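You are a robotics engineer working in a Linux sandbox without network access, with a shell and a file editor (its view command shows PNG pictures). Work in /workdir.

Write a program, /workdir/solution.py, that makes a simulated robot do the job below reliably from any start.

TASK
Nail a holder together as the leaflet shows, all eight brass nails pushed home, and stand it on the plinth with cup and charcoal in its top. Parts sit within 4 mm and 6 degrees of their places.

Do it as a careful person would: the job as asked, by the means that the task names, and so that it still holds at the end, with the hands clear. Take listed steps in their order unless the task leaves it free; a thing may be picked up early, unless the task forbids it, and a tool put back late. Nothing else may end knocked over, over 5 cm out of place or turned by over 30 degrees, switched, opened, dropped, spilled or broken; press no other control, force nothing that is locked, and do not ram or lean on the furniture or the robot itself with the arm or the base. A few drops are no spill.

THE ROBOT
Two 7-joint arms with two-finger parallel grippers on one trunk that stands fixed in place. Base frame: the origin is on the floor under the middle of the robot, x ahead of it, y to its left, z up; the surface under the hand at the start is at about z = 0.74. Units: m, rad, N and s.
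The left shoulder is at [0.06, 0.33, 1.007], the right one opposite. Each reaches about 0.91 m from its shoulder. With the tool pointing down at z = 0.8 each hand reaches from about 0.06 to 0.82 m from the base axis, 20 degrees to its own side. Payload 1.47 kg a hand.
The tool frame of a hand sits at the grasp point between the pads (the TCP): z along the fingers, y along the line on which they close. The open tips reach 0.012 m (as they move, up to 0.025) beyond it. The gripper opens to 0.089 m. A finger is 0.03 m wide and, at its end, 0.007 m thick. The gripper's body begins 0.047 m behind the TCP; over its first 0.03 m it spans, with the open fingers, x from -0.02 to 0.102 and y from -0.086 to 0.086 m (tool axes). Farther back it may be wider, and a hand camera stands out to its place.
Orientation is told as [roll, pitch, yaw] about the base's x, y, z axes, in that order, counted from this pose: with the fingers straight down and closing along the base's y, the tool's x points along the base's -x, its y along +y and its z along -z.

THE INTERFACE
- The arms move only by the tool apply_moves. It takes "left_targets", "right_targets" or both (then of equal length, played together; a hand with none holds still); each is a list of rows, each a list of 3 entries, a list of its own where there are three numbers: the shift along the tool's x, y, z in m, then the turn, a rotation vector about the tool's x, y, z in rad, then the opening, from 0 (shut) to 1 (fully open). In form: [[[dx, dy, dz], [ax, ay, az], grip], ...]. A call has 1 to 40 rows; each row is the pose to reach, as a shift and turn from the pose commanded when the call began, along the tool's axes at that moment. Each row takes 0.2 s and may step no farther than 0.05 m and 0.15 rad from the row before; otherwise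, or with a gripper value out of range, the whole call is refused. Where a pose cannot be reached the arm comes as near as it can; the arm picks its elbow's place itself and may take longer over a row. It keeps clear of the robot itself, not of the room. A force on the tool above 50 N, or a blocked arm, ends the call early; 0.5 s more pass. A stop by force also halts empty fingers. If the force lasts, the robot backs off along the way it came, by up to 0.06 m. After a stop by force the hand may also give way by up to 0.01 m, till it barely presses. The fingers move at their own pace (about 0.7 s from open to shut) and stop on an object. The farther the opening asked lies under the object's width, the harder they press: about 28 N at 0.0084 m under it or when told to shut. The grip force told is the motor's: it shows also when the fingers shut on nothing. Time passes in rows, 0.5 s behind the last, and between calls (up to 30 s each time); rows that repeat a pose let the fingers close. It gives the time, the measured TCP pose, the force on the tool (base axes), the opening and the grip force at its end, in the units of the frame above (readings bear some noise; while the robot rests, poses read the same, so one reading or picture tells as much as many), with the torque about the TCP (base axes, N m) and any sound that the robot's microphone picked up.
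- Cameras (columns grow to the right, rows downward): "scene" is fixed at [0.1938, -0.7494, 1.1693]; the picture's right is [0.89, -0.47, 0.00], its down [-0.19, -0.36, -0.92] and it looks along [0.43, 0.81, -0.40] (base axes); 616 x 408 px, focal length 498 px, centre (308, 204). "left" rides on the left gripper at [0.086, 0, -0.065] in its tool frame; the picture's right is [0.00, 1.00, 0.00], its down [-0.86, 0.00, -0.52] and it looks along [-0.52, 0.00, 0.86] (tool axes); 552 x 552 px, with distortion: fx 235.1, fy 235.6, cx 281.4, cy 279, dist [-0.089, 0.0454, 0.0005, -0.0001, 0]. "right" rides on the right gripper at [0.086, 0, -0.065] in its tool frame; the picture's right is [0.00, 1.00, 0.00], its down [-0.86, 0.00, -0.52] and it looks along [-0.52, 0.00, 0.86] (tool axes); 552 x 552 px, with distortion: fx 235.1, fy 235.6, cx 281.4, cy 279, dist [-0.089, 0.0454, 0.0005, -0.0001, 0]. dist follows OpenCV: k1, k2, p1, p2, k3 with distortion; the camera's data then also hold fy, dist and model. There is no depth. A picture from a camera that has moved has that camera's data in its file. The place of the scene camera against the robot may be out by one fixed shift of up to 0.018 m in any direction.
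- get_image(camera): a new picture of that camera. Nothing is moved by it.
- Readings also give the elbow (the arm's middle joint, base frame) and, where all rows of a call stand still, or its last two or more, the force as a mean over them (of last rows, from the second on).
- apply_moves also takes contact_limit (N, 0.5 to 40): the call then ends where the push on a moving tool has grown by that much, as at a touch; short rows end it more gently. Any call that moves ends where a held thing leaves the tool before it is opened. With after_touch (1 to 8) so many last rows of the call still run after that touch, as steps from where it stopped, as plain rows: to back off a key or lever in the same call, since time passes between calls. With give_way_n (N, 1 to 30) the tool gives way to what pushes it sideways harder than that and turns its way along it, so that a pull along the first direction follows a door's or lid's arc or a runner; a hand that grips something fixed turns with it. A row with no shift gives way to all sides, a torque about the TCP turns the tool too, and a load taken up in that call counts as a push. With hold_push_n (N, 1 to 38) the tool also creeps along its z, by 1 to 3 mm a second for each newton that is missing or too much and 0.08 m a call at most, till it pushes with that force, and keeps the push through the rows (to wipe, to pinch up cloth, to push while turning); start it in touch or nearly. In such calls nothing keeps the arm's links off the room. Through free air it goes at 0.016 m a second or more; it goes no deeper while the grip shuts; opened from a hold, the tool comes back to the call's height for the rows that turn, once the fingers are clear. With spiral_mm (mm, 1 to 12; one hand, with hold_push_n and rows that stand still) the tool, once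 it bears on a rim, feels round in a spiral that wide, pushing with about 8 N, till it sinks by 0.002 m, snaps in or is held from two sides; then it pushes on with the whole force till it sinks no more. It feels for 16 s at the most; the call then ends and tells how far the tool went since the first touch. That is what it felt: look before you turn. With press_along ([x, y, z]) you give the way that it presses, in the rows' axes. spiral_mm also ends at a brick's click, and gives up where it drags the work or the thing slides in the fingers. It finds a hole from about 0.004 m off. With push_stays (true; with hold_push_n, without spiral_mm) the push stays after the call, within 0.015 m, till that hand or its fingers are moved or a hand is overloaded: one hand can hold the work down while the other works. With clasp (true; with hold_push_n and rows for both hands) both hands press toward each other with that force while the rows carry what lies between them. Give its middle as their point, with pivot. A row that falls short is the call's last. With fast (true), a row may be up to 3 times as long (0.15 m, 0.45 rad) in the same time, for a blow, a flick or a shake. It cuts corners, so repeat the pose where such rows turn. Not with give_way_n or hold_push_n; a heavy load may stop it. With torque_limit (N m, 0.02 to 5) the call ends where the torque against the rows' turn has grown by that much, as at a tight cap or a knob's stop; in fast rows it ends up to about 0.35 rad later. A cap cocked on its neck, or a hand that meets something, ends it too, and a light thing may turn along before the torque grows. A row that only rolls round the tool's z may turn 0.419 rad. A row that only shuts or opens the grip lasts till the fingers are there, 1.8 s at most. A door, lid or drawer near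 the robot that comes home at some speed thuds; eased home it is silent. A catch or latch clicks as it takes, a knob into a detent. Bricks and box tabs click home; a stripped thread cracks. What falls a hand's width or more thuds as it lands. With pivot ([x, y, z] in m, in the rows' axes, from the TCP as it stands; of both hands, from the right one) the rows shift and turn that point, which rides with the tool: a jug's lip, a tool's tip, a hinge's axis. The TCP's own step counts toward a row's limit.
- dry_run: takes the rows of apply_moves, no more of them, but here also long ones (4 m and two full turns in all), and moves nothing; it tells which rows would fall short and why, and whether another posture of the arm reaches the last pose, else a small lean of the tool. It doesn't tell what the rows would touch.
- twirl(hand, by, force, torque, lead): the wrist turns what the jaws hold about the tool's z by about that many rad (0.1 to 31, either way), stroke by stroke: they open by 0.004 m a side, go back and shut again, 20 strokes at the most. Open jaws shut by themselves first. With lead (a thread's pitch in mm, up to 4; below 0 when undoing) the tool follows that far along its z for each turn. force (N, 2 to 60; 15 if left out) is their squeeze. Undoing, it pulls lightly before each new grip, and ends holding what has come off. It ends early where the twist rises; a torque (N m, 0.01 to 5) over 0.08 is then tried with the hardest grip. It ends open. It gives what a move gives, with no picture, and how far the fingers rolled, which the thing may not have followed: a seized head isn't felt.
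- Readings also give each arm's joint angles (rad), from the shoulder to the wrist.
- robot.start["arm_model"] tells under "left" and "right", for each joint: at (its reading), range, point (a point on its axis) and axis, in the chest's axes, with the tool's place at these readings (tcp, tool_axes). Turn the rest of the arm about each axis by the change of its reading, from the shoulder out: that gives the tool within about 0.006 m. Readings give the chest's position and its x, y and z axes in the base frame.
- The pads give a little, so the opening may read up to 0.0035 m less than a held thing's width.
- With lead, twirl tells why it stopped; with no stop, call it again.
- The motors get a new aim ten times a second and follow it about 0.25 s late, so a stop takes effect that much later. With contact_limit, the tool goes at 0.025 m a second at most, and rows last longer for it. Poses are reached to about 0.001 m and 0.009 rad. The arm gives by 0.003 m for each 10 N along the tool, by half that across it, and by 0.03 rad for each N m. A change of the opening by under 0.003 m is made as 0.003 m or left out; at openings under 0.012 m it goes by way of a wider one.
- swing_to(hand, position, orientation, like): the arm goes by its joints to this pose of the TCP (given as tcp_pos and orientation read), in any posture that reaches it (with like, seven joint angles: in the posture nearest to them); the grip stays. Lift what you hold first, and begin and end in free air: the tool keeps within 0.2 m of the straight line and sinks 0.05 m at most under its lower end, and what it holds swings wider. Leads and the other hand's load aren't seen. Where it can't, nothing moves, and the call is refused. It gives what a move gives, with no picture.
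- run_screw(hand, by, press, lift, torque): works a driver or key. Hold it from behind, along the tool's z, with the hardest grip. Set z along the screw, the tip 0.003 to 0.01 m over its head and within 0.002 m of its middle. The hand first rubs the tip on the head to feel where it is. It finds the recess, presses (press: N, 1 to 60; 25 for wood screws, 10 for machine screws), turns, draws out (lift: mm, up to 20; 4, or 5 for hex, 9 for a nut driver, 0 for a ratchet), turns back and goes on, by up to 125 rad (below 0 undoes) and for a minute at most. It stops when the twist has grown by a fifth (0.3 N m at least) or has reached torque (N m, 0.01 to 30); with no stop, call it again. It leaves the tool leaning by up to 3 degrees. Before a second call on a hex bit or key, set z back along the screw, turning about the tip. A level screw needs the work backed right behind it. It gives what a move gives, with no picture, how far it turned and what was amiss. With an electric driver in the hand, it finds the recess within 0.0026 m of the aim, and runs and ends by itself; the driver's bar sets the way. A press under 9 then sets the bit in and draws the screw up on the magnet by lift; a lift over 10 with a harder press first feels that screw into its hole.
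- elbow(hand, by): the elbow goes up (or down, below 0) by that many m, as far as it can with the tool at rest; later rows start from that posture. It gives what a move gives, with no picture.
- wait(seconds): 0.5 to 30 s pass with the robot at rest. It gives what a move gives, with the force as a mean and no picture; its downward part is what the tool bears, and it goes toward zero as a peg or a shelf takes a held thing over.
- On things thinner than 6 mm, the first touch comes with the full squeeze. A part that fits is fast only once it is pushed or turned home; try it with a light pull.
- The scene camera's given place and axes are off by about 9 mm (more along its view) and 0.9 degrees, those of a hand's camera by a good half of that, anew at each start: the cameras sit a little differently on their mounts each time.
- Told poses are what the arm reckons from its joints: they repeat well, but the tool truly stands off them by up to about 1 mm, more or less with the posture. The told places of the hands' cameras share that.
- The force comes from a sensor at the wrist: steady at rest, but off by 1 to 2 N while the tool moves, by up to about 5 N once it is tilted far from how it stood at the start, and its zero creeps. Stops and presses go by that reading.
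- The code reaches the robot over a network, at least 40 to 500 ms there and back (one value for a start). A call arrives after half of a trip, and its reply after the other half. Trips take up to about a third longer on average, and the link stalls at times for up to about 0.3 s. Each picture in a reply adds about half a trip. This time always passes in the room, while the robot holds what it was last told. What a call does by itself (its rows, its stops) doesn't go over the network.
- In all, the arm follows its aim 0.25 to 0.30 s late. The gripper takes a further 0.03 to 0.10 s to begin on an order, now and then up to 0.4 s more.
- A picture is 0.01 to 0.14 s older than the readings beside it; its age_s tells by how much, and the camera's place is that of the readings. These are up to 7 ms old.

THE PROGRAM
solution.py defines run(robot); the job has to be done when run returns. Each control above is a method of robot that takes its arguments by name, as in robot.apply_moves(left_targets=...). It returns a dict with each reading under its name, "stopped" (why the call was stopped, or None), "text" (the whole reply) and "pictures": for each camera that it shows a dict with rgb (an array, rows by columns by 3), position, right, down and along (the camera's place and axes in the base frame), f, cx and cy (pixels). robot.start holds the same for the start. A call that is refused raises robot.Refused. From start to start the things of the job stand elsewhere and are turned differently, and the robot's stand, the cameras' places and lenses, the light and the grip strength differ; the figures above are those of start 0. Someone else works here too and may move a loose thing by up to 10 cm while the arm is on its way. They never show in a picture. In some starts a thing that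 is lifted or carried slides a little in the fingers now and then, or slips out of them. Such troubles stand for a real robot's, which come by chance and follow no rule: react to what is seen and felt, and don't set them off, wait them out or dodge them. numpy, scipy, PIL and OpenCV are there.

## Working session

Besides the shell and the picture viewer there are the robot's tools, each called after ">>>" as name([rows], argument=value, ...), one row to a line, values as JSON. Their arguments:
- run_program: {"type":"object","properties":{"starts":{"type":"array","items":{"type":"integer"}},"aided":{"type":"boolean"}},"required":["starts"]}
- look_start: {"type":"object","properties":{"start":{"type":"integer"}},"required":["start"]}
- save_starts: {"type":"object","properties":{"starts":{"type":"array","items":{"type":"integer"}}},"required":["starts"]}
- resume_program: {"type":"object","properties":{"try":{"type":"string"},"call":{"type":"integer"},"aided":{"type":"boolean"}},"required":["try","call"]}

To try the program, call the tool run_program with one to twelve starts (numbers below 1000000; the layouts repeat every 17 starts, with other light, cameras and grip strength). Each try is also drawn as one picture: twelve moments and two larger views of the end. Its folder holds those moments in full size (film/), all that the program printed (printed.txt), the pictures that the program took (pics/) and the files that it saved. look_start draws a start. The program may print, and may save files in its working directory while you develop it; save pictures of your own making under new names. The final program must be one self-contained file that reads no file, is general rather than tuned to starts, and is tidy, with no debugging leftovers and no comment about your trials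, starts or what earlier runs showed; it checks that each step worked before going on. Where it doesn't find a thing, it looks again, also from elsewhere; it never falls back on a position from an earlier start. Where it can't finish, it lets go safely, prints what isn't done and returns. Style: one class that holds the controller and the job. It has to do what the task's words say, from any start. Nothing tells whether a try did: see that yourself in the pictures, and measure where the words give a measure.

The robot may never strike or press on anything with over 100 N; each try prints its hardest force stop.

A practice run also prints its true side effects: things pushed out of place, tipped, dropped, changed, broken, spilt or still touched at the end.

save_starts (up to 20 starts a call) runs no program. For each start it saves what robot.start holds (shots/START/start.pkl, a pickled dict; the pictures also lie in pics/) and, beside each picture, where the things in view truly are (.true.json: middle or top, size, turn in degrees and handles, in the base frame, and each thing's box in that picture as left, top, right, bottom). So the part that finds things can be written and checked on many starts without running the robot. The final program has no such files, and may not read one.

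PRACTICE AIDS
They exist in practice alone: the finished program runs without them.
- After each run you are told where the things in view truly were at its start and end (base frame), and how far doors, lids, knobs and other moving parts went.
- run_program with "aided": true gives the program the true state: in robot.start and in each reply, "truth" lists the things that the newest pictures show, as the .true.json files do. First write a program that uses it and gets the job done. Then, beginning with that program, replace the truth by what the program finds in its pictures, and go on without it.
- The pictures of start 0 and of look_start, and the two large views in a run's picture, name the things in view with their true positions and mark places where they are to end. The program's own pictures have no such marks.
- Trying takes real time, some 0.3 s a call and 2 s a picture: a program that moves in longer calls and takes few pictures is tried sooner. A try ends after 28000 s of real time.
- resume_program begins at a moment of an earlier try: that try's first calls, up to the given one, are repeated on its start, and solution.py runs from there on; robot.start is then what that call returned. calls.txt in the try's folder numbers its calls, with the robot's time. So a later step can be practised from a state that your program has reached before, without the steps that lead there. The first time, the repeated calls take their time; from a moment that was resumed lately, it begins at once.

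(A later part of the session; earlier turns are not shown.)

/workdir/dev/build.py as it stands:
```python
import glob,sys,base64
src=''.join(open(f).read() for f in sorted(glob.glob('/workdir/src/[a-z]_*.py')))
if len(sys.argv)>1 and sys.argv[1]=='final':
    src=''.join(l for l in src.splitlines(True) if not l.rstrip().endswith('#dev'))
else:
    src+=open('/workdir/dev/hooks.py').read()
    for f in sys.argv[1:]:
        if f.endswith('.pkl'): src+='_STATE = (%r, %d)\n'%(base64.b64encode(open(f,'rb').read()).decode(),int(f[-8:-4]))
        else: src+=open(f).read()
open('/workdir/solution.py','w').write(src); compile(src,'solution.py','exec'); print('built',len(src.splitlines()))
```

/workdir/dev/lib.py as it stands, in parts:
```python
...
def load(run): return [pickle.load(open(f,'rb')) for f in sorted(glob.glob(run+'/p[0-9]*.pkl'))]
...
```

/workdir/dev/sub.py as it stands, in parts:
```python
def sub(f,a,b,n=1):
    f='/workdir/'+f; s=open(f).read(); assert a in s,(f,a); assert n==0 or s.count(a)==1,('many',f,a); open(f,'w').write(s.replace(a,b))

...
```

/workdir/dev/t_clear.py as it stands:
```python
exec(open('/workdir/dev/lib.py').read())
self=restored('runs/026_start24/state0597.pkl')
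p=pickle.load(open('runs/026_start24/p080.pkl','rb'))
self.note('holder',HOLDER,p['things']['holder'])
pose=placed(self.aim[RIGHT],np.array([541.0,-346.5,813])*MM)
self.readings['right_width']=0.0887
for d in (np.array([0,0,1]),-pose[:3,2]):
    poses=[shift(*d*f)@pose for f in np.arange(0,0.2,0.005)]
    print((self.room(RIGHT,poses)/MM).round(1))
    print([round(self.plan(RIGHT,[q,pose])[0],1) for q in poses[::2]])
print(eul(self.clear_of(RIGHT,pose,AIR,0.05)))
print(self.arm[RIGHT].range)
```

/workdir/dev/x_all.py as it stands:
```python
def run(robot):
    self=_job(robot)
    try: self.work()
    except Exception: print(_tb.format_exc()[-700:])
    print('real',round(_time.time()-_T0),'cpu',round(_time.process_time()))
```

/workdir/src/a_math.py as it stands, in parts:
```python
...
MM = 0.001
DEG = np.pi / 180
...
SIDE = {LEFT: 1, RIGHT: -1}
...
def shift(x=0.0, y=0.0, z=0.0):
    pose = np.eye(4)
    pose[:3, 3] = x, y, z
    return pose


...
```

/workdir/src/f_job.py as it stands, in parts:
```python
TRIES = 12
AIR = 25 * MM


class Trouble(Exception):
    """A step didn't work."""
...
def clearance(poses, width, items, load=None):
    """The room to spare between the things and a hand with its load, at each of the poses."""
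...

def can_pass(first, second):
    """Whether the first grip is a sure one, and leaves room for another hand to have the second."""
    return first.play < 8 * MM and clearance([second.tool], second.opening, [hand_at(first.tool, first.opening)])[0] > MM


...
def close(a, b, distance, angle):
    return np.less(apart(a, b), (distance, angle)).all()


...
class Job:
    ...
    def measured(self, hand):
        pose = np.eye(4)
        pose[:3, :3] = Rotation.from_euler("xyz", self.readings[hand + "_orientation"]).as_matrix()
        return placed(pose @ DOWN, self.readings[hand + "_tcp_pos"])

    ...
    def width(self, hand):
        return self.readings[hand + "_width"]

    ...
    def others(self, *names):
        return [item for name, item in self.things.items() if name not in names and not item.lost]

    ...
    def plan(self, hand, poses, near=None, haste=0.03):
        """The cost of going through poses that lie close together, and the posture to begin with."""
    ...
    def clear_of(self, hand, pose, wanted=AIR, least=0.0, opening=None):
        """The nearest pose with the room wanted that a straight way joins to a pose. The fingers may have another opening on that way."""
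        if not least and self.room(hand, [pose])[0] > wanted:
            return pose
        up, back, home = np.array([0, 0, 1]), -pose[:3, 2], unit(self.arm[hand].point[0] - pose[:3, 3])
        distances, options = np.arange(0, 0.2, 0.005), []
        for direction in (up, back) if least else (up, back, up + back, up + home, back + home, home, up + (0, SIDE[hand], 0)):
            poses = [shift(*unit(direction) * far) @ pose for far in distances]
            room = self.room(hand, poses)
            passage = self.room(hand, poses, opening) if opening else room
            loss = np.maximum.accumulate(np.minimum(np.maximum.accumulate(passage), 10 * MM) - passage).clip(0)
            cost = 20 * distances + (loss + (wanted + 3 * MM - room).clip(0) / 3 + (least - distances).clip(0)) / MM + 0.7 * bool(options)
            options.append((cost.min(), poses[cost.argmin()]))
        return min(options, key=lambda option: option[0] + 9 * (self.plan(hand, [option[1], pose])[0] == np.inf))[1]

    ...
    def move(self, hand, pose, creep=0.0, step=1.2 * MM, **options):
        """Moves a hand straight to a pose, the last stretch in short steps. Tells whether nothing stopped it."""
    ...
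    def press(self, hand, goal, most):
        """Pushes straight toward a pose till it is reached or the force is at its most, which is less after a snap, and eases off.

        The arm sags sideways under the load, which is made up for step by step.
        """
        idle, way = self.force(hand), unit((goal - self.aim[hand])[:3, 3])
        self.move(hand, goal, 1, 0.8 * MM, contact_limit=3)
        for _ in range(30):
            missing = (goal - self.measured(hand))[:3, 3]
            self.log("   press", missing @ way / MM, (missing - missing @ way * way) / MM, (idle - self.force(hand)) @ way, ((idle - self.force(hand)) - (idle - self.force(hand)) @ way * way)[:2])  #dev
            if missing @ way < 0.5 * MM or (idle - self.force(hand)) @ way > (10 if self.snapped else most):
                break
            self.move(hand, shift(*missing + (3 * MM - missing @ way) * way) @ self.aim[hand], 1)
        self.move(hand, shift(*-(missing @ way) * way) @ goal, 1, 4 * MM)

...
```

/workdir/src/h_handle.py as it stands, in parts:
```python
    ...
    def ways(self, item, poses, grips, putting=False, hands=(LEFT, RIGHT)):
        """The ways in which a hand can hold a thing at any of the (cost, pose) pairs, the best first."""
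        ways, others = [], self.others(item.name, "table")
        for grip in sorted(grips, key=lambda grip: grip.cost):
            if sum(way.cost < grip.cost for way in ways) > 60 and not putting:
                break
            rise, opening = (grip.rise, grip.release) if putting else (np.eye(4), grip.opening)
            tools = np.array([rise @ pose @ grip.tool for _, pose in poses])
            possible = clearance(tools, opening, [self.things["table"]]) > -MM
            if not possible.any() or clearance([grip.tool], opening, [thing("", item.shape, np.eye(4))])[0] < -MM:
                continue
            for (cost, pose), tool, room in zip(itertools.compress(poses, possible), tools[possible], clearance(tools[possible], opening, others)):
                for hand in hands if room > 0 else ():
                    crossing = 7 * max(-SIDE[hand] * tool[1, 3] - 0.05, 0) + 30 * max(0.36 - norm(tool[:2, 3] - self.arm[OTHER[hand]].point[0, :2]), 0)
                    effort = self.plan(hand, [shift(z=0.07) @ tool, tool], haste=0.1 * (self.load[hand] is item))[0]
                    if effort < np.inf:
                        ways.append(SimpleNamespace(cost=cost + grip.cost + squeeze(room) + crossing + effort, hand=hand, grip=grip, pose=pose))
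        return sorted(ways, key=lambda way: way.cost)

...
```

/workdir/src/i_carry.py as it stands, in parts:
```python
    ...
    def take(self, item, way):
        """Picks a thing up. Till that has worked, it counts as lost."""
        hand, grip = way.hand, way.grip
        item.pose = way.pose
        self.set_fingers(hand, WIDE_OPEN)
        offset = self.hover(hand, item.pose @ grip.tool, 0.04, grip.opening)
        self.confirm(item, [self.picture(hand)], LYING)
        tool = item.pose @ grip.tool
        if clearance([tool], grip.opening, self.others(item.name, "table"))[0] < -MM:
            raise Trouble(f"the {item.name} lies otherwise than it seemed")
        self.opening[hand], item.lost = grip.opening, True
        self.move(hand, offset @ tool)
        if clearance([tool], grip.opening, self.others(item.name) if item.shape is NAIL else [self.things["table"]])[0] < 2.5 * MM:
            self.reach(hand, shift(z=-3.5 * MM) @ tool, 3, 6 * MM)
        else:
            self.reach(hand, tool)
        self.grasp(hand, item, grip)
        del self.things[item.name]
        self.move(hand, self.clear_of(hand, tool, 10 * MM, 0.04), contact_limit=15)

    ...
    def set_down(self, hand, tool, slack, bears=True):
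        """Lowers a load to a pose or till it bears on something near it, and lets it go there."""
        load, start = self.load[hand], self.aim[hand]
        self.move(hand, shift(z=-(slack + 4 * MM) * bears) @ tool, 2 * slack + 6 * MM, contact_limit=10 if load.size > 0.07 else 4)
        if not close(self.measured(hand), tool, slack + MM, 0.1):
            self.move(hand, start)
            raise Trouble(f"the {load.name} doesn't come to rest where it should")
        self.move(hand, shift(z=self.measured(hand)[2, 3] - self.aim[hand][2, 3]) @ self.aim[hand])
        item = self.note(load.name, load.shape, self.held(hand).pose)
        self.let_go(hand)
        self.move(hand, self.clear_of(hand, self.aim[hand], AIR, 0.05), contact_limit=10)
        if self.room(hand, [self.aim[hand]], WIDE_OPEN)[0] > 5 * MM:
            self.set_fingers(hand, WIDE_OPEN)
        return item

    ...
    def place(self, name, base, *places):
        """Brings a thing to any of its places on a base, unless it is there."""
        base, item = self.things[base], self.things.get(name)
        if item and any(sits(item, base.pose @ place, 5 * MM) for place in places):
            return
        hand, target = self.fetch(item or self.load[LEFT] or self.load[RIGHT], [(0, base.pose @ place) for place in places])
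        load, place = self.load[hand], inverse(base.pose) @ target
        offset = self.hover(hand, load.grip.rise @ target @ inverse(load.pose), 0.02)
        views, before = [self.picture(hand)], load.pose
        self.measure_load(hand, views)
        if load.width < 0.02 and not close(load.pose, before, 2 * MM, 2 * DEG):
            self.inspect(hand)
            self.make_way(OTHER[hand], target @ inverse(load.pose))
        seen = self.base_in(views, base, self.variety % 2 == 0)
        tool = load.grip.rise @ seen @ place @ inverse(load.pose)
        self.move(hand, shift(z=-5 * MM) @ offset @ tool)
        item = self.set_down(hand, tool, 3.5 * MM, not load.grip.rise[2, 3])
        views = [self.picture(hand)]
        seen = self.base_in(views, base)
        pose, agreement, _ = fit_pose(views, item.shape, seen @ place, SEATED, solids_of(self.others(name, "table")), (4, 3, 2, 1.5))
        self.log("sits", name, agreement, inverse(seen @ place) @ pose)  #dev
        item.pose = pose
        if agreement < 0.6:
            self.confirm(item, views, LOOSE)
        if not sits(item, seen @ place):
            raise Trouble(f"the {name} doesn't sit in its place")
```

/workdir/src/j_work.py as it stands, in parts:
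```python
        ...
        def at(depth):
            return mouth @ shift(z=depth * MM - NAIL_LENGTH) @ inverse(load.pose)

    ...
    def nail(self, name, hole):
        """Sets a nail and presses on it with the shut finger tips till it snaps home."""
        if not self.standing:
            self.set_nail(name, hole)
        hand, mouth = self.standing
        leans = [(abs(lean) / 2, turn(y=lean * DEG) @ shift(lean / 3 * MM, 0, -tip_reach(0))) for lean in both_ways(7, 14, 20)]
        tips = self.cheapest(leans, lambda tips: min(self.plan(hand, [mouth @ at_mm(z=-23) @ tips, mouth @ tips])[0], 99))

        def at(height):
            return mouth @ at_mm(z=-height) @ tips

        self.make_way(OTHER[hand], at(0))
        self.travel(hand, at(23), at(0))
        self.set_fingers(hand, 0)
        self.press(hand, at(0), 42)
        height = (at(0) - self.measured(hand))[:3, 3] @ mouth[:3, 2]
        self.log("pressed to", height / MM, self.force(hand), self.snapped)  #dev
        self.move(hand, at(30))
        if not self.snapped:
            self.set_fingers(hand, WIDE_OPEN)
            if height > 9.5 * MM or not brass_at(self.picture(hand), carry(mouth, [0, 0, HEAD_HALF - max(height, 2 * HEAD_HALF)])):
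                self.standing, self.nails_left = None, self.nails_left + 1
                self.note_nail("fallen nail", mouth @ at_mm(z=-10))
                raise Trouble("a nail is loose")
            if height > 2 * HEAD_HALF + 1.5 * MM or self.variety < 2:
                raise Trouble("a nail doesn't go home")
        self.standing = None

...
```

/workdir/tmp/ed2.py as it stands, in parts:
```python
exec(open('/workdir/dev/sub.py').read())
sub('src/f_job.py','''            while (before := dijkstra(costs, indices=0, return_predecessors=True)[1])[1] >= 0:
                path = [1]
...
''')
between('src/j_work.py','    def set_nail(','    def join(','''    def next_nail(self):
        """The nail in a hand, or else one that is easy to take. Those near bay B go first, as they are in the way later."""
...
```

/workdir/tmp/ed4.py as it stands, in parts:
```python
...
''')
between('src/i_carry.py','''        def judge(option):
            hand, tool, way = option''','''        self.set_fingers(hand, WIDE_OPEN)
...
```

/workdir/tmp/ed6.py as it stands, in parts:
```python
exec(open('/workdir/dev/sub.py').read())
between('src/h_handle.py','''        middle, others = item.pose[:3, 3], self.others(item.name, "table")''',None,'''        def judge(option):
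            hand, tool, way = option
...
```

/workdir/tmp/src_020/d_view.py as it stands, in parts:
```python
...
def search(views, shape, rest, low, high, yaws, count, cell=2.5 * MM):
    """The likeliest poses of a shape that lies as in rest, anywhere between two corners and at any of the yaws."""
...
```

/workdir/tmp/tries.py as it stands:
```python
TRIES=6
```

View /workdir/tmp/m.png

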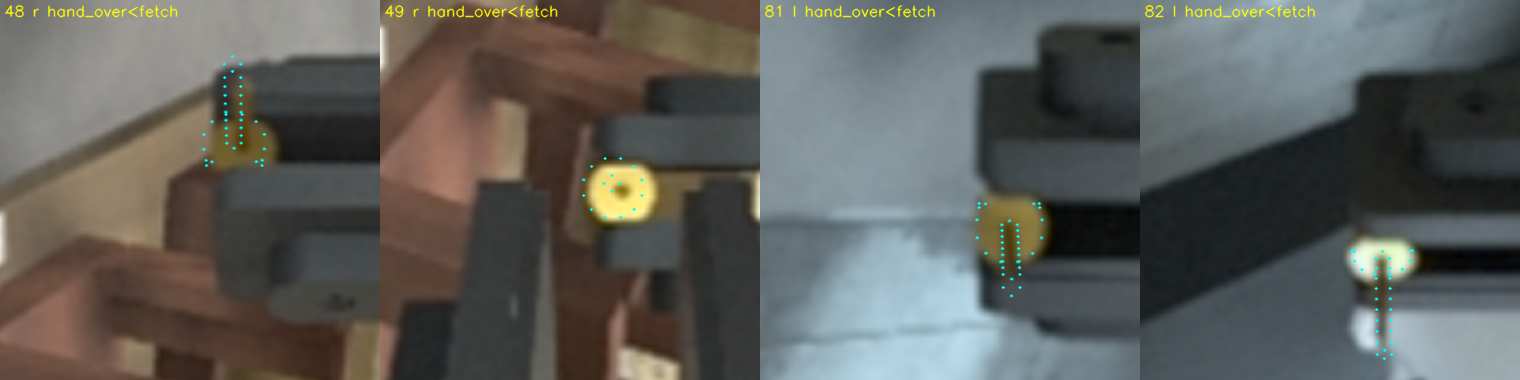

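```bash
cd /workdir && grep -H real runs/02[046]_*/printed.txt; cat src/e_nail.py src/e_fallen.py; cat dev/t_inhand.py
```

```text
runs/020_start0/printed.txt:real 1236 cpu 249
runs/020_start12/printed.txt:real 2186 cpu 885
runs/020_start16/printed.txt:real 781 cpu 162
runs/020_start2/printed.txt:real 2413 cpu 741
runs/020_start4/printed.txt:real 1454 cpu 248
runs/020_start5/printed.txt:real 1832 cpu 365
runs/020_start6/printed.txt:real 1696 cpu 322
runs/020_start8/printed.txt:real 1769 cpu 292
runs/024_start18/printed.txt:real 2435 cpu 591
runs/024_start24/printed.txt:real 1318 cpu 202
runs/024_start27/printed.txt:real 1794 cpu 255
runs/024_start30/printed.txt:real 2074 cpu 382
runs/026_start18/printed.txt:real 1760 cpu 276
runs/026_start24/printed.txt:real 2766 cpu 689
runs/026_start27/printed.txt:real 1989 cpu 189
runs/026_start30/printed.txt:real 2301 cpu 407


# Nails in pictures.

def yellowness(tone):
    return (tone[..., 1] - tone[..., 2]) / (tone[..., 1] + 0.3)


def surface(grid, solids):
    """The points of a grid, let down onto the table or onto the solids."""
    points = at_height(grid, TABLE_TOP)
    for planes in solids:
        roofs = planes[planes[:, 2] > 0.01]
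        tops = np.dstack([grid, ((-grid @ roofs[:, :2].T - roofs[:, 3]) / roofs[:, 2]).min(-1)])
        higher = (gap_to(tops, [planes]) < 0.1 * MM) & (tops[..., 2] > points[..., 2])
        points[higher] = tops[higher]
    return points


def brass_spots(views, solids, low, high):
    """Places where the pictures agree on something small and yellow, the plainest first."""
    points = surface(ground_grid(low, high, 1.5 * MM), [planes for planes in solids if planes[:, 2].max() > 0.99]) + (0, 0, HEAD_RADIUS)
    maps, spots = [], []
    for view in views:
        yellow = cv2.morphologyEx(cv2.GaussianBlur(yellowness(view.tone), (0, 0), 0.8), cv2.MORPH_TOPHAT, np.ones((17, 17)))
        maps.append(cv2.dilate(yellow, np.ones((3, 3))))
        plan = cv2.GaussianBlur(sample(yellow * view.free, project(view, points)), (0, 0), 1.5)
        peaks = points[(plan > 0.05) & (plan == cv2.dilate(plan, np.ones((13, 13)))) & (norm(points - view.camera[:3, 3]) < 0.45)]
        spots.append(peaks[in_sight(view, peaks, solids)])
    spots = np.vstack(spots)
    if not len(spots):
        return []
    weights = np.array([in_sight(view, spots, solids) / (1 + (norm(spots - view.camera[:3, 3]) / 0.35) ** 6) for view in views])
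    values = np.array([sample(yellow, project(view, spots)) for view, yellow in zip(views, maps)])
    plain = ((weights * np.sqrt(values)).sum(0) / (weights.sum(0) + 0.1)) ** 2
    found = []
    for i in np.argsort(-plain):
        if plain[i] > 0.03 and all(norm(spots[i] - spot) > 12 * MM for _, spot in found):
            found.append((plain[i], spots[i]))
    return found


def brass_at(view, point):
    """Whether a view is much yellower at a point than round it."""
    yellow = yellowness(view.tone)
    return np.median(sample(yellow, project(view, point + AROUND / 8))) > np.median(sample(yellow, project(view, point + AROUND))) + 0.05


def patch_of(view, points, radius, solids=()):
    """The rays and colours of the pixels that look at the space round some points, past the hands and clear of the solids."""
    eye, centre = view.camera[:3, 3], points.mean(0)
    distance = norm(centre - eye)
    if unit(centre - eye) @ view.camera[:3, 2] < 0.55:
        return None
    half = int(2 * (radius + norm(points - centre).max()) / distance * view.focal[0]) + 2
    pixels = (ground_grid((-half, -half), (half, half), 1) + project(view, centre).round()).reshape(-1, 2).astype(int)
    pixels = pixels[((pixels >= 0) & (pixels < view.free.shape[::-1])).all(1)]
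    if len(pixels) < 100:
        return None
    rays = rays_of(view, pixels)
    depths = rays @ (points - eye).T
    misses = dot(points - eye, points - eye) - depths ** 2
    ends = eye + rays * np.take_along_axis(depths, misses.argmin(1)[:, None], 1)
    keep = misses.min(1) < radius ** 2
    keep[keep] = ~(hidden(eye, ends[keep], view.partner + solids_at(hand_shape(view.width), view.tool))
                   | hidden(eye, (ends + radius * rays)[keep], solids))
    if keep.sum() < 100:
        return None
    colours = view.tone[pixels[keep, 1], pixels[keep, 0]]
    return SimpleNamespace(eye=eye, rays=rays[keep], blur=0.4 * distance / view.focal[0], yellow=yellowness(colours),
                           colours=orth(colours - colours.mean(0), 1e-4))


def nail_cover(patch, pose, blur):
    """How much of each pixel a nail covers, scaled to mean 0 and length 1."""
    balls = carry(pose, NAIL_BALLS[:, :3]) - patch.eye
    outside = (np.sqrt(np.maximum(dot(balls, balls) - (patch.rays @ balls.T) ** 2, 0)) - NAIL_BALLS[:, 3]).min(1)
    cover = -np.tanh(outside / (2 * np.hypot(patch.blur, blur)))
    return unit(cover - cover.mean())


def likeness(patches, pose, blur=0.0):
    """How well a nail at the pose goes with pixels that are yellow and of a colour of their own, up to 1."""
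    def match(patch):
        cover = nail_cover(patch, pose, blur)
        return np.sqrt(max(cover @ unit(patch.yellow - patch.yellow.mean()), 0) * norm(cover @ patch.colours))

    return np.average([match(patch) for patch in patches], weights=[len(patch.rays) for patch in patches])


def fit_nail(patches, guesses, spread, frame=None):
    """Lays a nail on the patches, from the best of the guesses. Gives its pose and its likeness."""
    patches = [patch for patch in patches if patch]
    if not patches:
        return guesses[0], 0.0
    pose, change = max(guesses, key=lambda guess: likeness(patches, guess, 0.6 * MM)), np.zeros(6)

    def misfit(c):
        covers = [nail_cover(p, nudged(pose, c, frame), blur) for p in patches]
        return np.concatenate([(cover - p.colours @ (cover @ p.colours)) * len(cover) ** 0.5 for p, cover in zip(patches, covers)])

    for blur in np.array([1, 1, 0.6, 0.6, 0.3, 0.3, 0, 0, 0, 0]) * MM:
        change = solve(misfit, 0.1, np.maximum(spread, 1e-7), 10, change)
    pose = nudged(pose, change, frame)
    return pose, likeness(patches, pose)


def patches_at(views, spot, solids):
    """The sharpest patches round a spot, without the things that stand up beside it."""
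    ground = (0, 0, -1, spot[2] - HEAD_RADIUS + 3 * MM)
    screens = [np.vstack([planes, ground]) for planes in grown(solids, 2 * MM) if gap_to(spot[None] - (0, 0, 6 * MM), [planes])[0] > 0]
    patches = [patch_of(view, spot[None], 26 * MM, screens) for view in views if in_sight(view, spot[None], solids)[0]]
    return sorted(filter(None, patches), key=lambda patch: patch.blur)[:4]


def resting_nail(views, spot, solids, rests):
    """The pose and the likeness of a nail that rests at a spot in about one of the given ways."""
    return fit_nail(patches_at(views, spot, solids), [shift(*spot) @ rest for rest in rests], [0.01, 0.01, 0, 0, 0, 0.5])


def small_and_yellow(view):
    """A view in which only what is small and yellow stands out."""
    yellow = cv2.morphologyEx(yellowness(view.tone), cv2.MORPH_TOPHAT, cv2.getStructuringElement(cv2.MORPH_ELLIPSE, (19, 19)))
    return SimpleNamespace(**{**vars(view), "tone": 0.7 - yellow[..., None] * (0, 0, 1)})


def fallen_nail(views, spot, solids, chance):
    """The same for a nail that may also stand on its head or lean on something. What is pale counts for less."""
    def any_way(position, count):
        return [placed(turn_between([0, 0, 1], direction), position) for direction in unit(chance.normal(size=(count, 3)))]

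    views, free = [small_and_yellow(view) for view in views], [0.01] * 3 + [0.7] * 3
    patches = patches_at(views, spot + (0, 0, 6 * MM), solids)
    fits = [resting_nail(views, spot, solids, rests) for rests in (LYING_NAILS, UPRIGHT_NAILS)]
    starts = [[pose] for pose, _ in fits] + [[any_way(position, 1)[0] for position in chance.normal(spot, 5 * MM, (400, 3))]]
    first, _ = max((fit_nail(patches, guesses, free) for guesses in starts), key=lambda fit: fit[1])
    for guesses in ([first], any_way(first[:3, 3], 400)):
        pose, like = fit_nail(patches, guesses, free)
        shank = carry(pose, np.linspace(0.4 * NAIL_POINT, NAIL_POINT, 5))
        fits.append((pose, (like - 0.07) * (abs(min(gap_to(shank, solids).min(), shank[:, 2].min() - TABLE_TOP)) < 5 * MM)))
    pose, like = max(fits, key=lambda fit: fit[1])
    yellow = max([patch.yellow[np.argsort(nail_cover(patch, pose, 0))[-60:]].mean() for patch in patches], default=0)
    return pose, like * min(yellow / 0.2, 1)


def hole_in(view, mouth):
    """Where a view shows a hole on the surface of a mouth's pose, and how dark it is."""
    grid = at_height(ground_grid((-8 * MM, -8 * MM), (8 * MM, 8 * MM), 0.1 * MM), 0)
    light = sample(view.tone, project(view, carry(mouth, grid)))[..., :2].mean(-1)
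    dark = cv2.morphologyEx(light, cv2.MORPH_BLACKHAT, cv2.getStructuringElement(cv2.MORPH_ELLIPSE, (47, 47)))
    dark = np.where(norm(grid) < 4 * MM, cv2.GaussianBlur(dark, (0, 0), 7), 0)
    return carry(mouth, grid.reshape(-1, 3)[dark.argmax()]), dark.max() / light.max()


# Fallen things in pictures. They may lie in any way, so their edges are first found in space.

def edge_planes(view, items):
    """For each pixel, the normal of the plane through the eye and the edge there, at most 1 long. Known edges are left out."""
    gx, gy = cv2.Sobel(view.tone, -1, 1, 0) / 8, cv2.Sobel(view.tone, -1, 0, 1) / 8
    xx, yy, xy = (cv2.GaussianBlur(dot(a, b), (0, 0), 0.8) for a, b in ((gx, gx), (gy, gy), (gx, gy)))
    angle = np.arctan2(2 * xy, xx - yy) / 2
    strength = view.free * np.hypot(xx - yy, 2 * xy) / (cv2.dilate(xx + yy, np.ones((5, 5))) + 0.001)
    for item in items:
        samples = edge_samples(item.shape, max(item.size / 300, MM))
        for pixel in project(view, carry(item.pose, samples.points[visible_edges(view, samples, item.pose, solids_of(items))])):
            cv2.circle(strength, pixel.round().astype(int).tolist(), 2, 0, -1)
    pixels = ground_grid((0, 0), angle.shape[::-1], 1)
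    normals = unit(np.cross(rays_of(view, pixels), rays_of(view, pixels + np.dstack([-np.sin(angle), np.cos(angle)]))))
    return (normals.reshape(angle.shape + (3,)) * np.sqrt(strength)[..., None]).astype(np.float32)


def edge_cloud(views, planes, items, low, high):
    """Points in free air at which the views agree on an edge, and the directions of these edges."""
    cloud = []
    for z in TABLE_TOP + np.arange(4, 190, 3) * MM:
        points = at_height(ground_grid(low, high, 2 * MM), z)
        normals = np.stack([sample(image, project(view, points)) / (1 + (norm(points - view.camera[:3, 3])[..., None] / 0.4) ** 8)
                            for view, image in zip(views, planes)], 2)
        votes = dot(normals, normals).sum(2)
        points, normals, votes = points[votes > 1.5], normals[votes > 1.5], votes[votes > 1.5]
        spread, axes = np.linalg.eigh(normals.transpose(0, 2, 1) @ normals)
        cloud.append(np.c_[points, axes[:, :, 0], votes - 100 * spread[:, 0]][gaps(points, items) > 3 * MM])
    cloud = np.vstack(cloud)
    cloud = cloud[np.argsort(-cloud[:, 6])[:2000]]
    return cloud[:, :3], cloud[:, 3:6]


def air_at(points, items):
    """How far points are from the things, below 0 inside them. The stands have slots and count as hollow."""
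    return np.minimum(gaps(points, [item for item in items if item.name not in STANDS]), gaps(points, items).clip(0))


def poses_from(rotations, positions):
    poses = np.tile(np.eye(4), (len(positions), 1, 1))
    poses[:, :3, :3], poses[:, :3, 3] = rotations, positions
    return poses


def frames_on(points, directions, count, chance):
    """Poses on edges chosen by chance, with x along the edge."""
    pick = chance.integers(len(points), size=count)
    x = directions[pick] * chance.choice((-1, 1), (count, 1))
    y = unit(np.cross(x, chance.normal(size=(count, 3))))
    return poses_from(np.stack([x, y, np.cross(x, y)], 2), points[pick])


def search_fallen(views, shape, items, low, high, chance):
    """The likeliest poses of a shape that lies in any way among the known things, between two corners."""
    planes = [edge_planes(view, items) for view in views]
    maps = [distance_transform_edt(norm(image) < 0.75, return_indices=True) for image in planes]
    maps = [np.dstack([unit(image)[tuple(index)] * view.free[..., None], distance]).astype(np.float32)
            for view, image, (distance, index) in zip(views, planes, maps)]
    cloud, samples = edge_cloud(views, planes, items, low, high), edge_samples(shape)
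    if not len(cloud[0]):
        return []
    few, cell = np.linspace(0, len(samples.points) - 1, 90).astype(int), 5 * MM
    grid = np.array([at_height(ground_grid(low, high, cell), TABLE_TOP + z) for z in np.arange(-0.03, 0.2, cell)])
    air = air_at(grid, items)

    def merits(poses, blur):
        turned, total, weights = poses[:, :3, :3].transpose(0, 2, 1), 0, 0.5
        points, along = samples.points[few] @ turned + poses[:, None, :3, 3], samples.along[few] @ turned
        for view, image in zip(views, maps):
            edge, toward = sample(image, project(view, points)), view.camera[:3, 3] - poses[:, :3, 3]
            facing = (samples.faces[few] @ (turned @ toward[..., None])[..., 0].T).max(1).T > 0
            miss = (edge[..., 3] / blur) ** 2 + (dot(edge[..., :3], along) / (0.1 + 0.02 * blur)) ** 2
            weight = norm(edge[..., :3]) / (1 + (norm(toward)[:, None] / 0.35) ** 8)
            total, weights = total + (weight * facing * np.exp(-miss)).mean(1), weights + weight.mean(1)
        lowest = map_coordinates(air, (points - grid[0, 0, 0]).T[::-1] / cell, order=1, mode="nearest").min(0)
        return total / weights / (1 + (lowest / MM / (blur + 3)) ** 4)

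    def best_of(poses, merit, count):
        rivals = ((cdist(poses[:, :3, 3], poses[:, :3, 3]) < 15 * MM) & (merit > merit[:, None])).sum(1)
        return poses[np.argsort(-merit * 0.95 ** rivals)[:count]]

    batches = (frames_on(*cloud, 4000, chance) @ np.linalg.inv(frames_on(samples.points, samples.along, 4000, chance)) for _ in range(20))
    kept = np.vstack([poses[np.argsort(-merits(poses, 7))[:60]] for poses in batches])
    kept = best_of(kept, merits(kept, 7), 360)
    for blur in (7, 6, 5, 5, 4, 4, 3, 3, 2.5, 2.5, 2, 2):
        steps = (chance.normal(0, blur * MM / 2, (len(kept), 30, 6)) * np.linspace(0, 1.4, 30)[:, None]).reshape(-1, 6)
        turns = Rotation.from_rotvec(1.5 * steps[:, 3:] / norm(shape.corners).mean()).as_matrix()
        poses = np.repeat(kept, 30, 0) @ poses_from(turns, steps[:, :3])
        merit = merits(poses, blur).reshape(-1, 30)
        kept = best_of(poses[30 * np.arange(len(kept)) + merit.argmax(1)], merit.max(1), int(0.8 * len(kept)))
    return list(kept)


def weighed_fit(views, shape, pose, spread, items, trust):
    """A fitted pose and its merit, which is low if the shape is mostly hidden, floats or sticks in something."""
    around, samples = solids_of(items), edge_samples(shape, 5 * MM)
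    pose, agreement, _ = fit_pose(views, shape, pose, spread, around, (4, 3, 2, 1.5))
    seen, unscreened = (sum(len(visible_edges(view, samples, pose, solids_at(shape, pose) + screens)) for view in views)
                        for screens in (around, []))
    lowest = air_at(carry(pose, np.vstack([shape.corners, samples.points, 0.7 * shape.corners + 0.3 * shape.corners.mean(0)])), items).min()
    twin = any(item.shape is shape and norm(item.pose[:3, 3] - pose[:3, 3]) < 5 * MM for item in items)
    return pose, 0 if twin else trust * agreement * (seen / (unscreened + 1)) ** 0.3 / (1 + (lowest / (6 * MM)) ** 4)
exec(open('/workdir/dev/lib.py').read())
rng=np.random.default_rng(0)
def crit(p,pose,blur):
    c=nail_cover(p,pose,blur); return c@unit(p.yellow-p.yellow.mean()), norm(c@p.colours)
for run in sys.argv[1:]:
    for f in sorted(glob.glob('/workdir/runs/%s/p[0-9]*.pkl'%run)):
        p=pickle.load(open(f,'rb'))
        if not p['name'].startswith('set_nail') or not p['truth']: continue
        v=view_of(p); T=[carry(inverse(p['tool']),t['centre'])/MM for t in p['truth'] if 'dome' in t['name']]; T=[t for t in T if norm(t-(0,0,29))<15]
        L=p['load'][p['cam']][1].copy()
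        if not T or abs(L[0,2])>.05: continue
        L=placed(turn(z=heading(L)),(0,0,T[0][2]*MM-0.0088))
        pose=p['tool']@L; patch=patch_of(v,carry(pose,NAIL_BALLS[:,:3]),11*MM)
        xs=np.arange(-10,10.1,.5); C=np.array([max((crit(patch,p['tool']@at_mm(x,y)@L,.6*MM) for y in(-.6,0,.6)),key=lambda c:c[0]*c[1]) for x in xs])
        e=[xs[c.argmax()]-T[0][0] for c in (C[:,0],C[:,1],C[:,0]*C[:,1])]
        print(run[4:],f[-7:-4],np.round(e,1),C.max(0).round(2),'<<<' if max(map(abs,e))>1.6 else '')
```

```bash
cd /workdir && cat > tmp/e.py <<'EOF'
exec(open('/workdir/dev/sub.py').read())
sub('src/f_job.py','''def can_pass(first, second):''','''def ways_out(poses):
    """Where a hand withdraws to from each of the poses: up if it points down, else back."""
    return np.where(poses[..., 2:3, 2:3] < -STEEP, shift(z=0.07) @ poses, poses @ shift(z=-0.07))


def access(poses, width, items):
    """The room to spare for a hand on its way to and from each of the poses."""
    return np.min([clearance(stage, width, items) for stage in np.linspace(poses, ways_out(poses), 3)], 0)


def can_pass(first, second):''')
sub('src/f_job.py','''AIR = 25 * MM
''','''AIR = 25 * MM
STEEP = np.cos(42 * DEG)
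''')
sub('src/f_job.py','''        for direction in (up, back) if least else (up, back, up + back, up + home, back + home, home, up + (0, SIDE[hand], 0)):
''','''        direct = (up, back) if self.load[hand] or back[2] > STEEP else (back,)
        for direction in direct if least else (up, back, up + back, up + home, back + home, home, up + (0, SIDE[hand], 0)):
''')
sub('src/f_job.py','''            loss = np.maximum.accumulate(''','''            passage = np.minimum(passage, 4 * passage)
            loss = np.maximum.accumulate(''')
sub('src/f_job.py','''(10 if self.snapped else most)''','''(min(most, 23) if self.snapped else most)''')
sub('src/j_work.py','''self.press(hand, at(0), 42)''','''self.press(hand, at(0), 38)''')
sub('src/h_handle.py','''tools[possible], clearance(tools[possible], opening, others)):''','''tools[possible], access(tools[possible], opening, others)):''')
sub('src/h_handle.py','''self.plan(hand, [shift(z=0.07) @ tool, tool], haste''','''self.plan(hand, [ways_out(tool), tool], haste''')
sub('src/i_carry.py','''        if clearance([tool], grip.opening, self.others(item.name, "table"))[0] < -MM:''','''        if access(tool[None], grip.opening, self.others(item.name, "table"))[0] < -MM:''')
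sub('src/i_carry.py','''        self.move(hand, shift(z=-5 * MM) @ offset @ tool)
''','''        if access(tool[None], load.width, self.others())[0] < -3 * MM:
            raise Trouble(f"the {name} has turned so that the hand has no room")
        self.move(hand, shift(z=-5 * MM) @ offset @ tool)
''')
sub('src/i_carry.py','''        load, start = self.load[hand], self.aim[hand]
        self.move(hand, shift(z=-(slack''','''        load, start, width = self.load[hand], self.aim[hand], self.width(hand)
        self.move(hand, shift(z=-(slack''')
sub('src/i_carry.py','''        if not close(self.measured(hand), tool, slack + MM, 0.1):''','''        if not close(self.measured(hand), tool, slack + MM, 0.1) or abs(self.width(hand) - width) > slack / 5:''')
EOF
python3 tmp/e.py && python3 dev/t_clear.py | tail -9 | head -2; cat dev/t_end.py; grep -h -B3 "CONTACT" runs/026_start*/log.txt | grep " w 8[0-3]\| w 7\.[0-9] " | sed 's/.* w / w /' | cut -c1-40 | head -5
```

```text
[np.float64(0.7), np.float64(0.7), np.float64(0.7), np.float64(0.7), np.float64(0.7), np.float64(0.7), np.float64(0.7), np.float64(0.7), np.float64(0.7), np.float64(0.7), np.float64(0.8), np.float64(0.8), np.float64(0.8), np.float64(0.8), np.float64(0.9), np.float64(0.9), np.float64(0.9), np.float64(0.9), np.float64(1.0), np.float64(1.0)]
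[ 519. -315.  823.] [ -2.  76. 123.]
exec(open('dev/lib.py').read())
half=turn(z=np.pi)
for s in map(int,sys.argv[1:]):
    self=offline_job(s); T=self.things; J=T['jig'].pose; P=T['plinth'].pose; H=P@ON_PLINTH; out=[]
    def go(name,tg):
        it=T[name]; W=self.ways(it,[(0,p) for p in tg],it.kind.grips,True); K=self.ways(it,[(0,it.pose@t) for t in it.kind.twins],it.kind.grips); C=self.choose(it,[(0,p) for p in tg])
        out.append('%s %s/%s:%s'%(name[:4],'%.1f'%K[0].cost if K else 'NONE','%.1f'%W[0].cost if W else 'NONE','%s%s%.1f'%(C[0].hand[0],C[1].hand[0],C[0].cost+C[1].cost) if C else 'NONE')); it.pose=tg[0]
    go('side panel 1',[J@BAY_A@SIDE_PLACES[1]]); go('side panel 2',[J@BAY_A@SIDE_PLACES[0]]); go('keyhole panel 1',[J@BAY_A@FACE_PLACE])
    for n in list(T):
        if 'side' in n or n=='keyhole panel 1' or T[n].shape is NAIL: del T[n]
    go('keyhole panel 2',[J@BAY_B@FACE_PLACE]); del T['keyhole panel 2']
    self.note('holder',HOLDER,J@BAY_B); go('holder',[H,P@half@ON_PLINTH]); go('cup',[H@CUP_PLACE,H@CUP_PLACE@half]); go('charcoal',[H@CUP_PLACE@at_mm(z=9),H@CUP_PLACE@half@at_mm(z=9)])
    print(s,(P[:2,3]/MM).round(),round(heading(P)/DEG),' '.join(out),flush=True)
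 w 7.7 28
 w 7.7 28.2 stopped in row 15 (left hand
 w 7.7 28.4
 w 7.7 27.8 stopped in row 14 (left hand
 w 81.5 28.2
```

```bash
cd /workdir && cat > tmp/w.py <<'EOF'
import glob,re,collections
D=collections.defaultdict(list)
for f in sorted(glob.glob('runs/02*/log.txt')):
    L=open(f).read().splitlines()
    for i,l in enumerate(L):
        m=re.search(r's sits (\D+)',l)
        if m:
            for j in range(i,max(i-14,0),-1):
                if 'CONTACT' in L[j] or 'stopped in row' in L[j]:
                    w=[float(re.search(r' w (\S+)',L[k])[1]) for k in (j-1,j) if ' w ' in L[k]]
                    if len(w)==2: D[m[1].strip()].append(round(w[1]-w[0],1))
                    break
for k,v in D.items(): print(k,sorted(collections.Counter(v).items()))
EOF
python3 tmp/w.py; time dev/T dev/t_end.py 0 1 2 3 4 5 6 7 8 -- 9 10 11 12 13 14 15 16
```

```text
side panel [(0.0, 38)]
keyhole panel [(-1.0, 1), (-0.4, 1), (-0.2, 1), (0.0, 30)]
trough [(0.0, 8)]
cup [(0.0, 2)]
charcoal [(0.0, 1)]
holder [(-0.5, 1)]
0 [ 582. -112.] -143 side 0.1/0.0:ll0.1 side 0.4/0.0:ll0.4 keyh 0.3/0.6:ll0.9 keyh 0.3/0.0:ll0.4 hold 0.0/0.0:ll2.9 cup 0.0/0.4:rr0.4 char 0.0/1.7:rr1.7
1 [607. -75.] -90 side 0.1/0.0:ll0.1 side 0.4/0.0:ll0.4 keyh 0.3/0.6:ll0.9 keyh 0.3/0.0:ll0.4 hold 0.0/0.0:lr0.0 cup 0.0/0.4:rr0.4 char 0.1/1.7:rr1.8
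2 [564. -67.] -80 side 0.2/0.0:ll0.3 side 0.7/0.0:ll0.8 keyh 0.3/0.6:ll0.9 keyh 0.3/0.0:ll0.4 hold 0.0/0.0:rr2.9 cup 0.0/0.4:rr0.4 char 0.0/1.7:rr1.7
3 [ 663. -139.] 70 side 0.0/0.0:ll0.1 side 0.1/0.0:ll0.1 keyh 0.3/0.6:ll0.9 keyh 0.3/0.0:ll0.4 hold 0.0/0.0:rr1.8 cup 0.0/0.4:rr0.4 char 0.0/1.7:rr1.7
4 [305.  37.] -8 side 1.2/0.0:ll1.2 side 2.2/0.0:ll2.2 keyh 0.4/0.9:ll1.7 keyh 0.4/0.0:ll0.4 hold 0.0/0.0:rr0.5 cup 0.0/0.4:rr0.4 char 1.6/1.7:rr4.2
5 [ 504. -115.] 163 side 1.1/0.0:ll1.2 side 2.2/0.1:ll2.2 keyh 0.5/0.8:ll1.3 keyh 0.5/0.0:ll0.5 hold 0.0/0.0:lr0.1 cup 0.0/0.4:rr0.5 char 0.0/1.7:rr1.7
6 [ 435. -163.] -102 side 2.4/0.2:ll2.9 side 2.9/0.0:ll3.9 keyh 0.8/0.7:ll1.5 keyh 0.7/0.0:ll0.7 hold 0.0/0.0:rr3.2 cup 0.2/0.4:rr0.6 char 0.1/1.7:rr2.1
7 [ 554. -366.] 125 side 1.1/0.0:ll1.1 side 1.8/0.0:ll2.0 keyh 0.3/0.9:ll1.3 keyh 0.3/0.0:ll0.4 hold 0.0/0.0:rr2.8 cup 1.9/0.4:rr2.6 char 1.1/1.7:rr3.1
8 [579. -49.] 25 side 0.1/0.0:ll0.1 side 0.2/0.0:ll0.3 keyh 0.3/0.6:ll0.9 keyh 0.3/0.0:ll0.4 hold 0.0/0.0:ll1.6 cup 0.0/0.4:rr0.5 char 0.0/1.7:rr1.7
9 [ 553. -188.] -77 side 0.4/0.0:ll0.5 side 1.2/0.0:ll1.2 keyh 0.3/0.6:ll0.9 keyh 0.3/0.0:ll0.4 hold 0.0/0.0:rr2.3 cup 0.0/0.4:rr0.4 char 0.1/1.7:rr1.8
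10 [ 576. -227.] -96 side 0.1/0.0:ll0.1 side 0.3/0.0:ll0.4 keyh 0.3/0.6:ll0.9 keyh 0.3/0.0:ll0.4 hold 0.0/0.0:rr2.4 cup 0.0/0.4:rr0.4 char 0.0/1.7:rr1.7
11 [ 622. -120.] -68 side 0.1/0.0:ll0.1 side 0.4/0.0:ll0.4 keyh 0.3/0.6:ll0.9 keyh 0.3/0.0:ll0.4 hold 0.0/0.0:rr2.5 cup 0.4/0.4:rr1.4 char 0.8/1.7:rr3.1
12 [742. -65.] 16 side 0.0/0.0:ll0.0 side 0.0/0.2:ll0.2 keyh 0.3/0.6:ll0.9 keyh 0.3/0.0:ll0.4 hold 0.2/0.5:lr0.7 cup NONE/5.6:NONE char 0.4/2.5:rr3.3
13 [615.  -2.] -100 side 0.1/0.0:ll0.2 side 0.2/0.0:ll0.2 keyh 0.3/0.6:ll0.9 keyh 0.3/0.0:ll0.4 hold 0.0/0.0:lr0.1 cup 0.0/0.4:rr0.4 char 0.4/1.7:rr2.5
14 [ 647. -223.] -89 side 0.0/0.0:ll0.1 side 0.1/0.0:ll0.1 keyh 0.3/0.6:ll0.9 keyh 0.3/0.0:ll0.4 hold 0.0/0.0:rr2.9 cup 0.0/0.4:rr0.4 char 0.7/1.7:rr3.2
15 [ 648. -163.] 37 side 0.0/0.0:ll0.1 side 0.1/0.0:ll0.1 keyh 0.3/0.6:ll0.9 keyh 0.3/0.0:ll0.4 hold 0.0/0.0:rr2.9 cup 0.1/0.4:rr0.5 char 0.0/1.7:rr1.7
16 [ 571. -371.] 79 side 0.0/0.0:ll0.1 side 0.1/0.0:ll0.1 keyh 0.3/0.6:ll0.9 keyh 0.3/0.0:ll0.4 hold 0.0/0.0:rr0.3 cup 0.3/0.4:rr0.7 char 0.0/1.7:rr1.7
real	4m48.158s
user	7m50.428s
sys	0m0.664s
```

```bash
cd /workdir && python3 dev/build.py dev/x_all.py tmp/tries.py && python3 -c "import ast;ast.parse(open('solution.py').read())" && df -h /workdir | tail -1 && du -sh runs
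```

```text
built 2225
/dev/vda        252G  6.3G   75G   8% /
4.8G	runs
```

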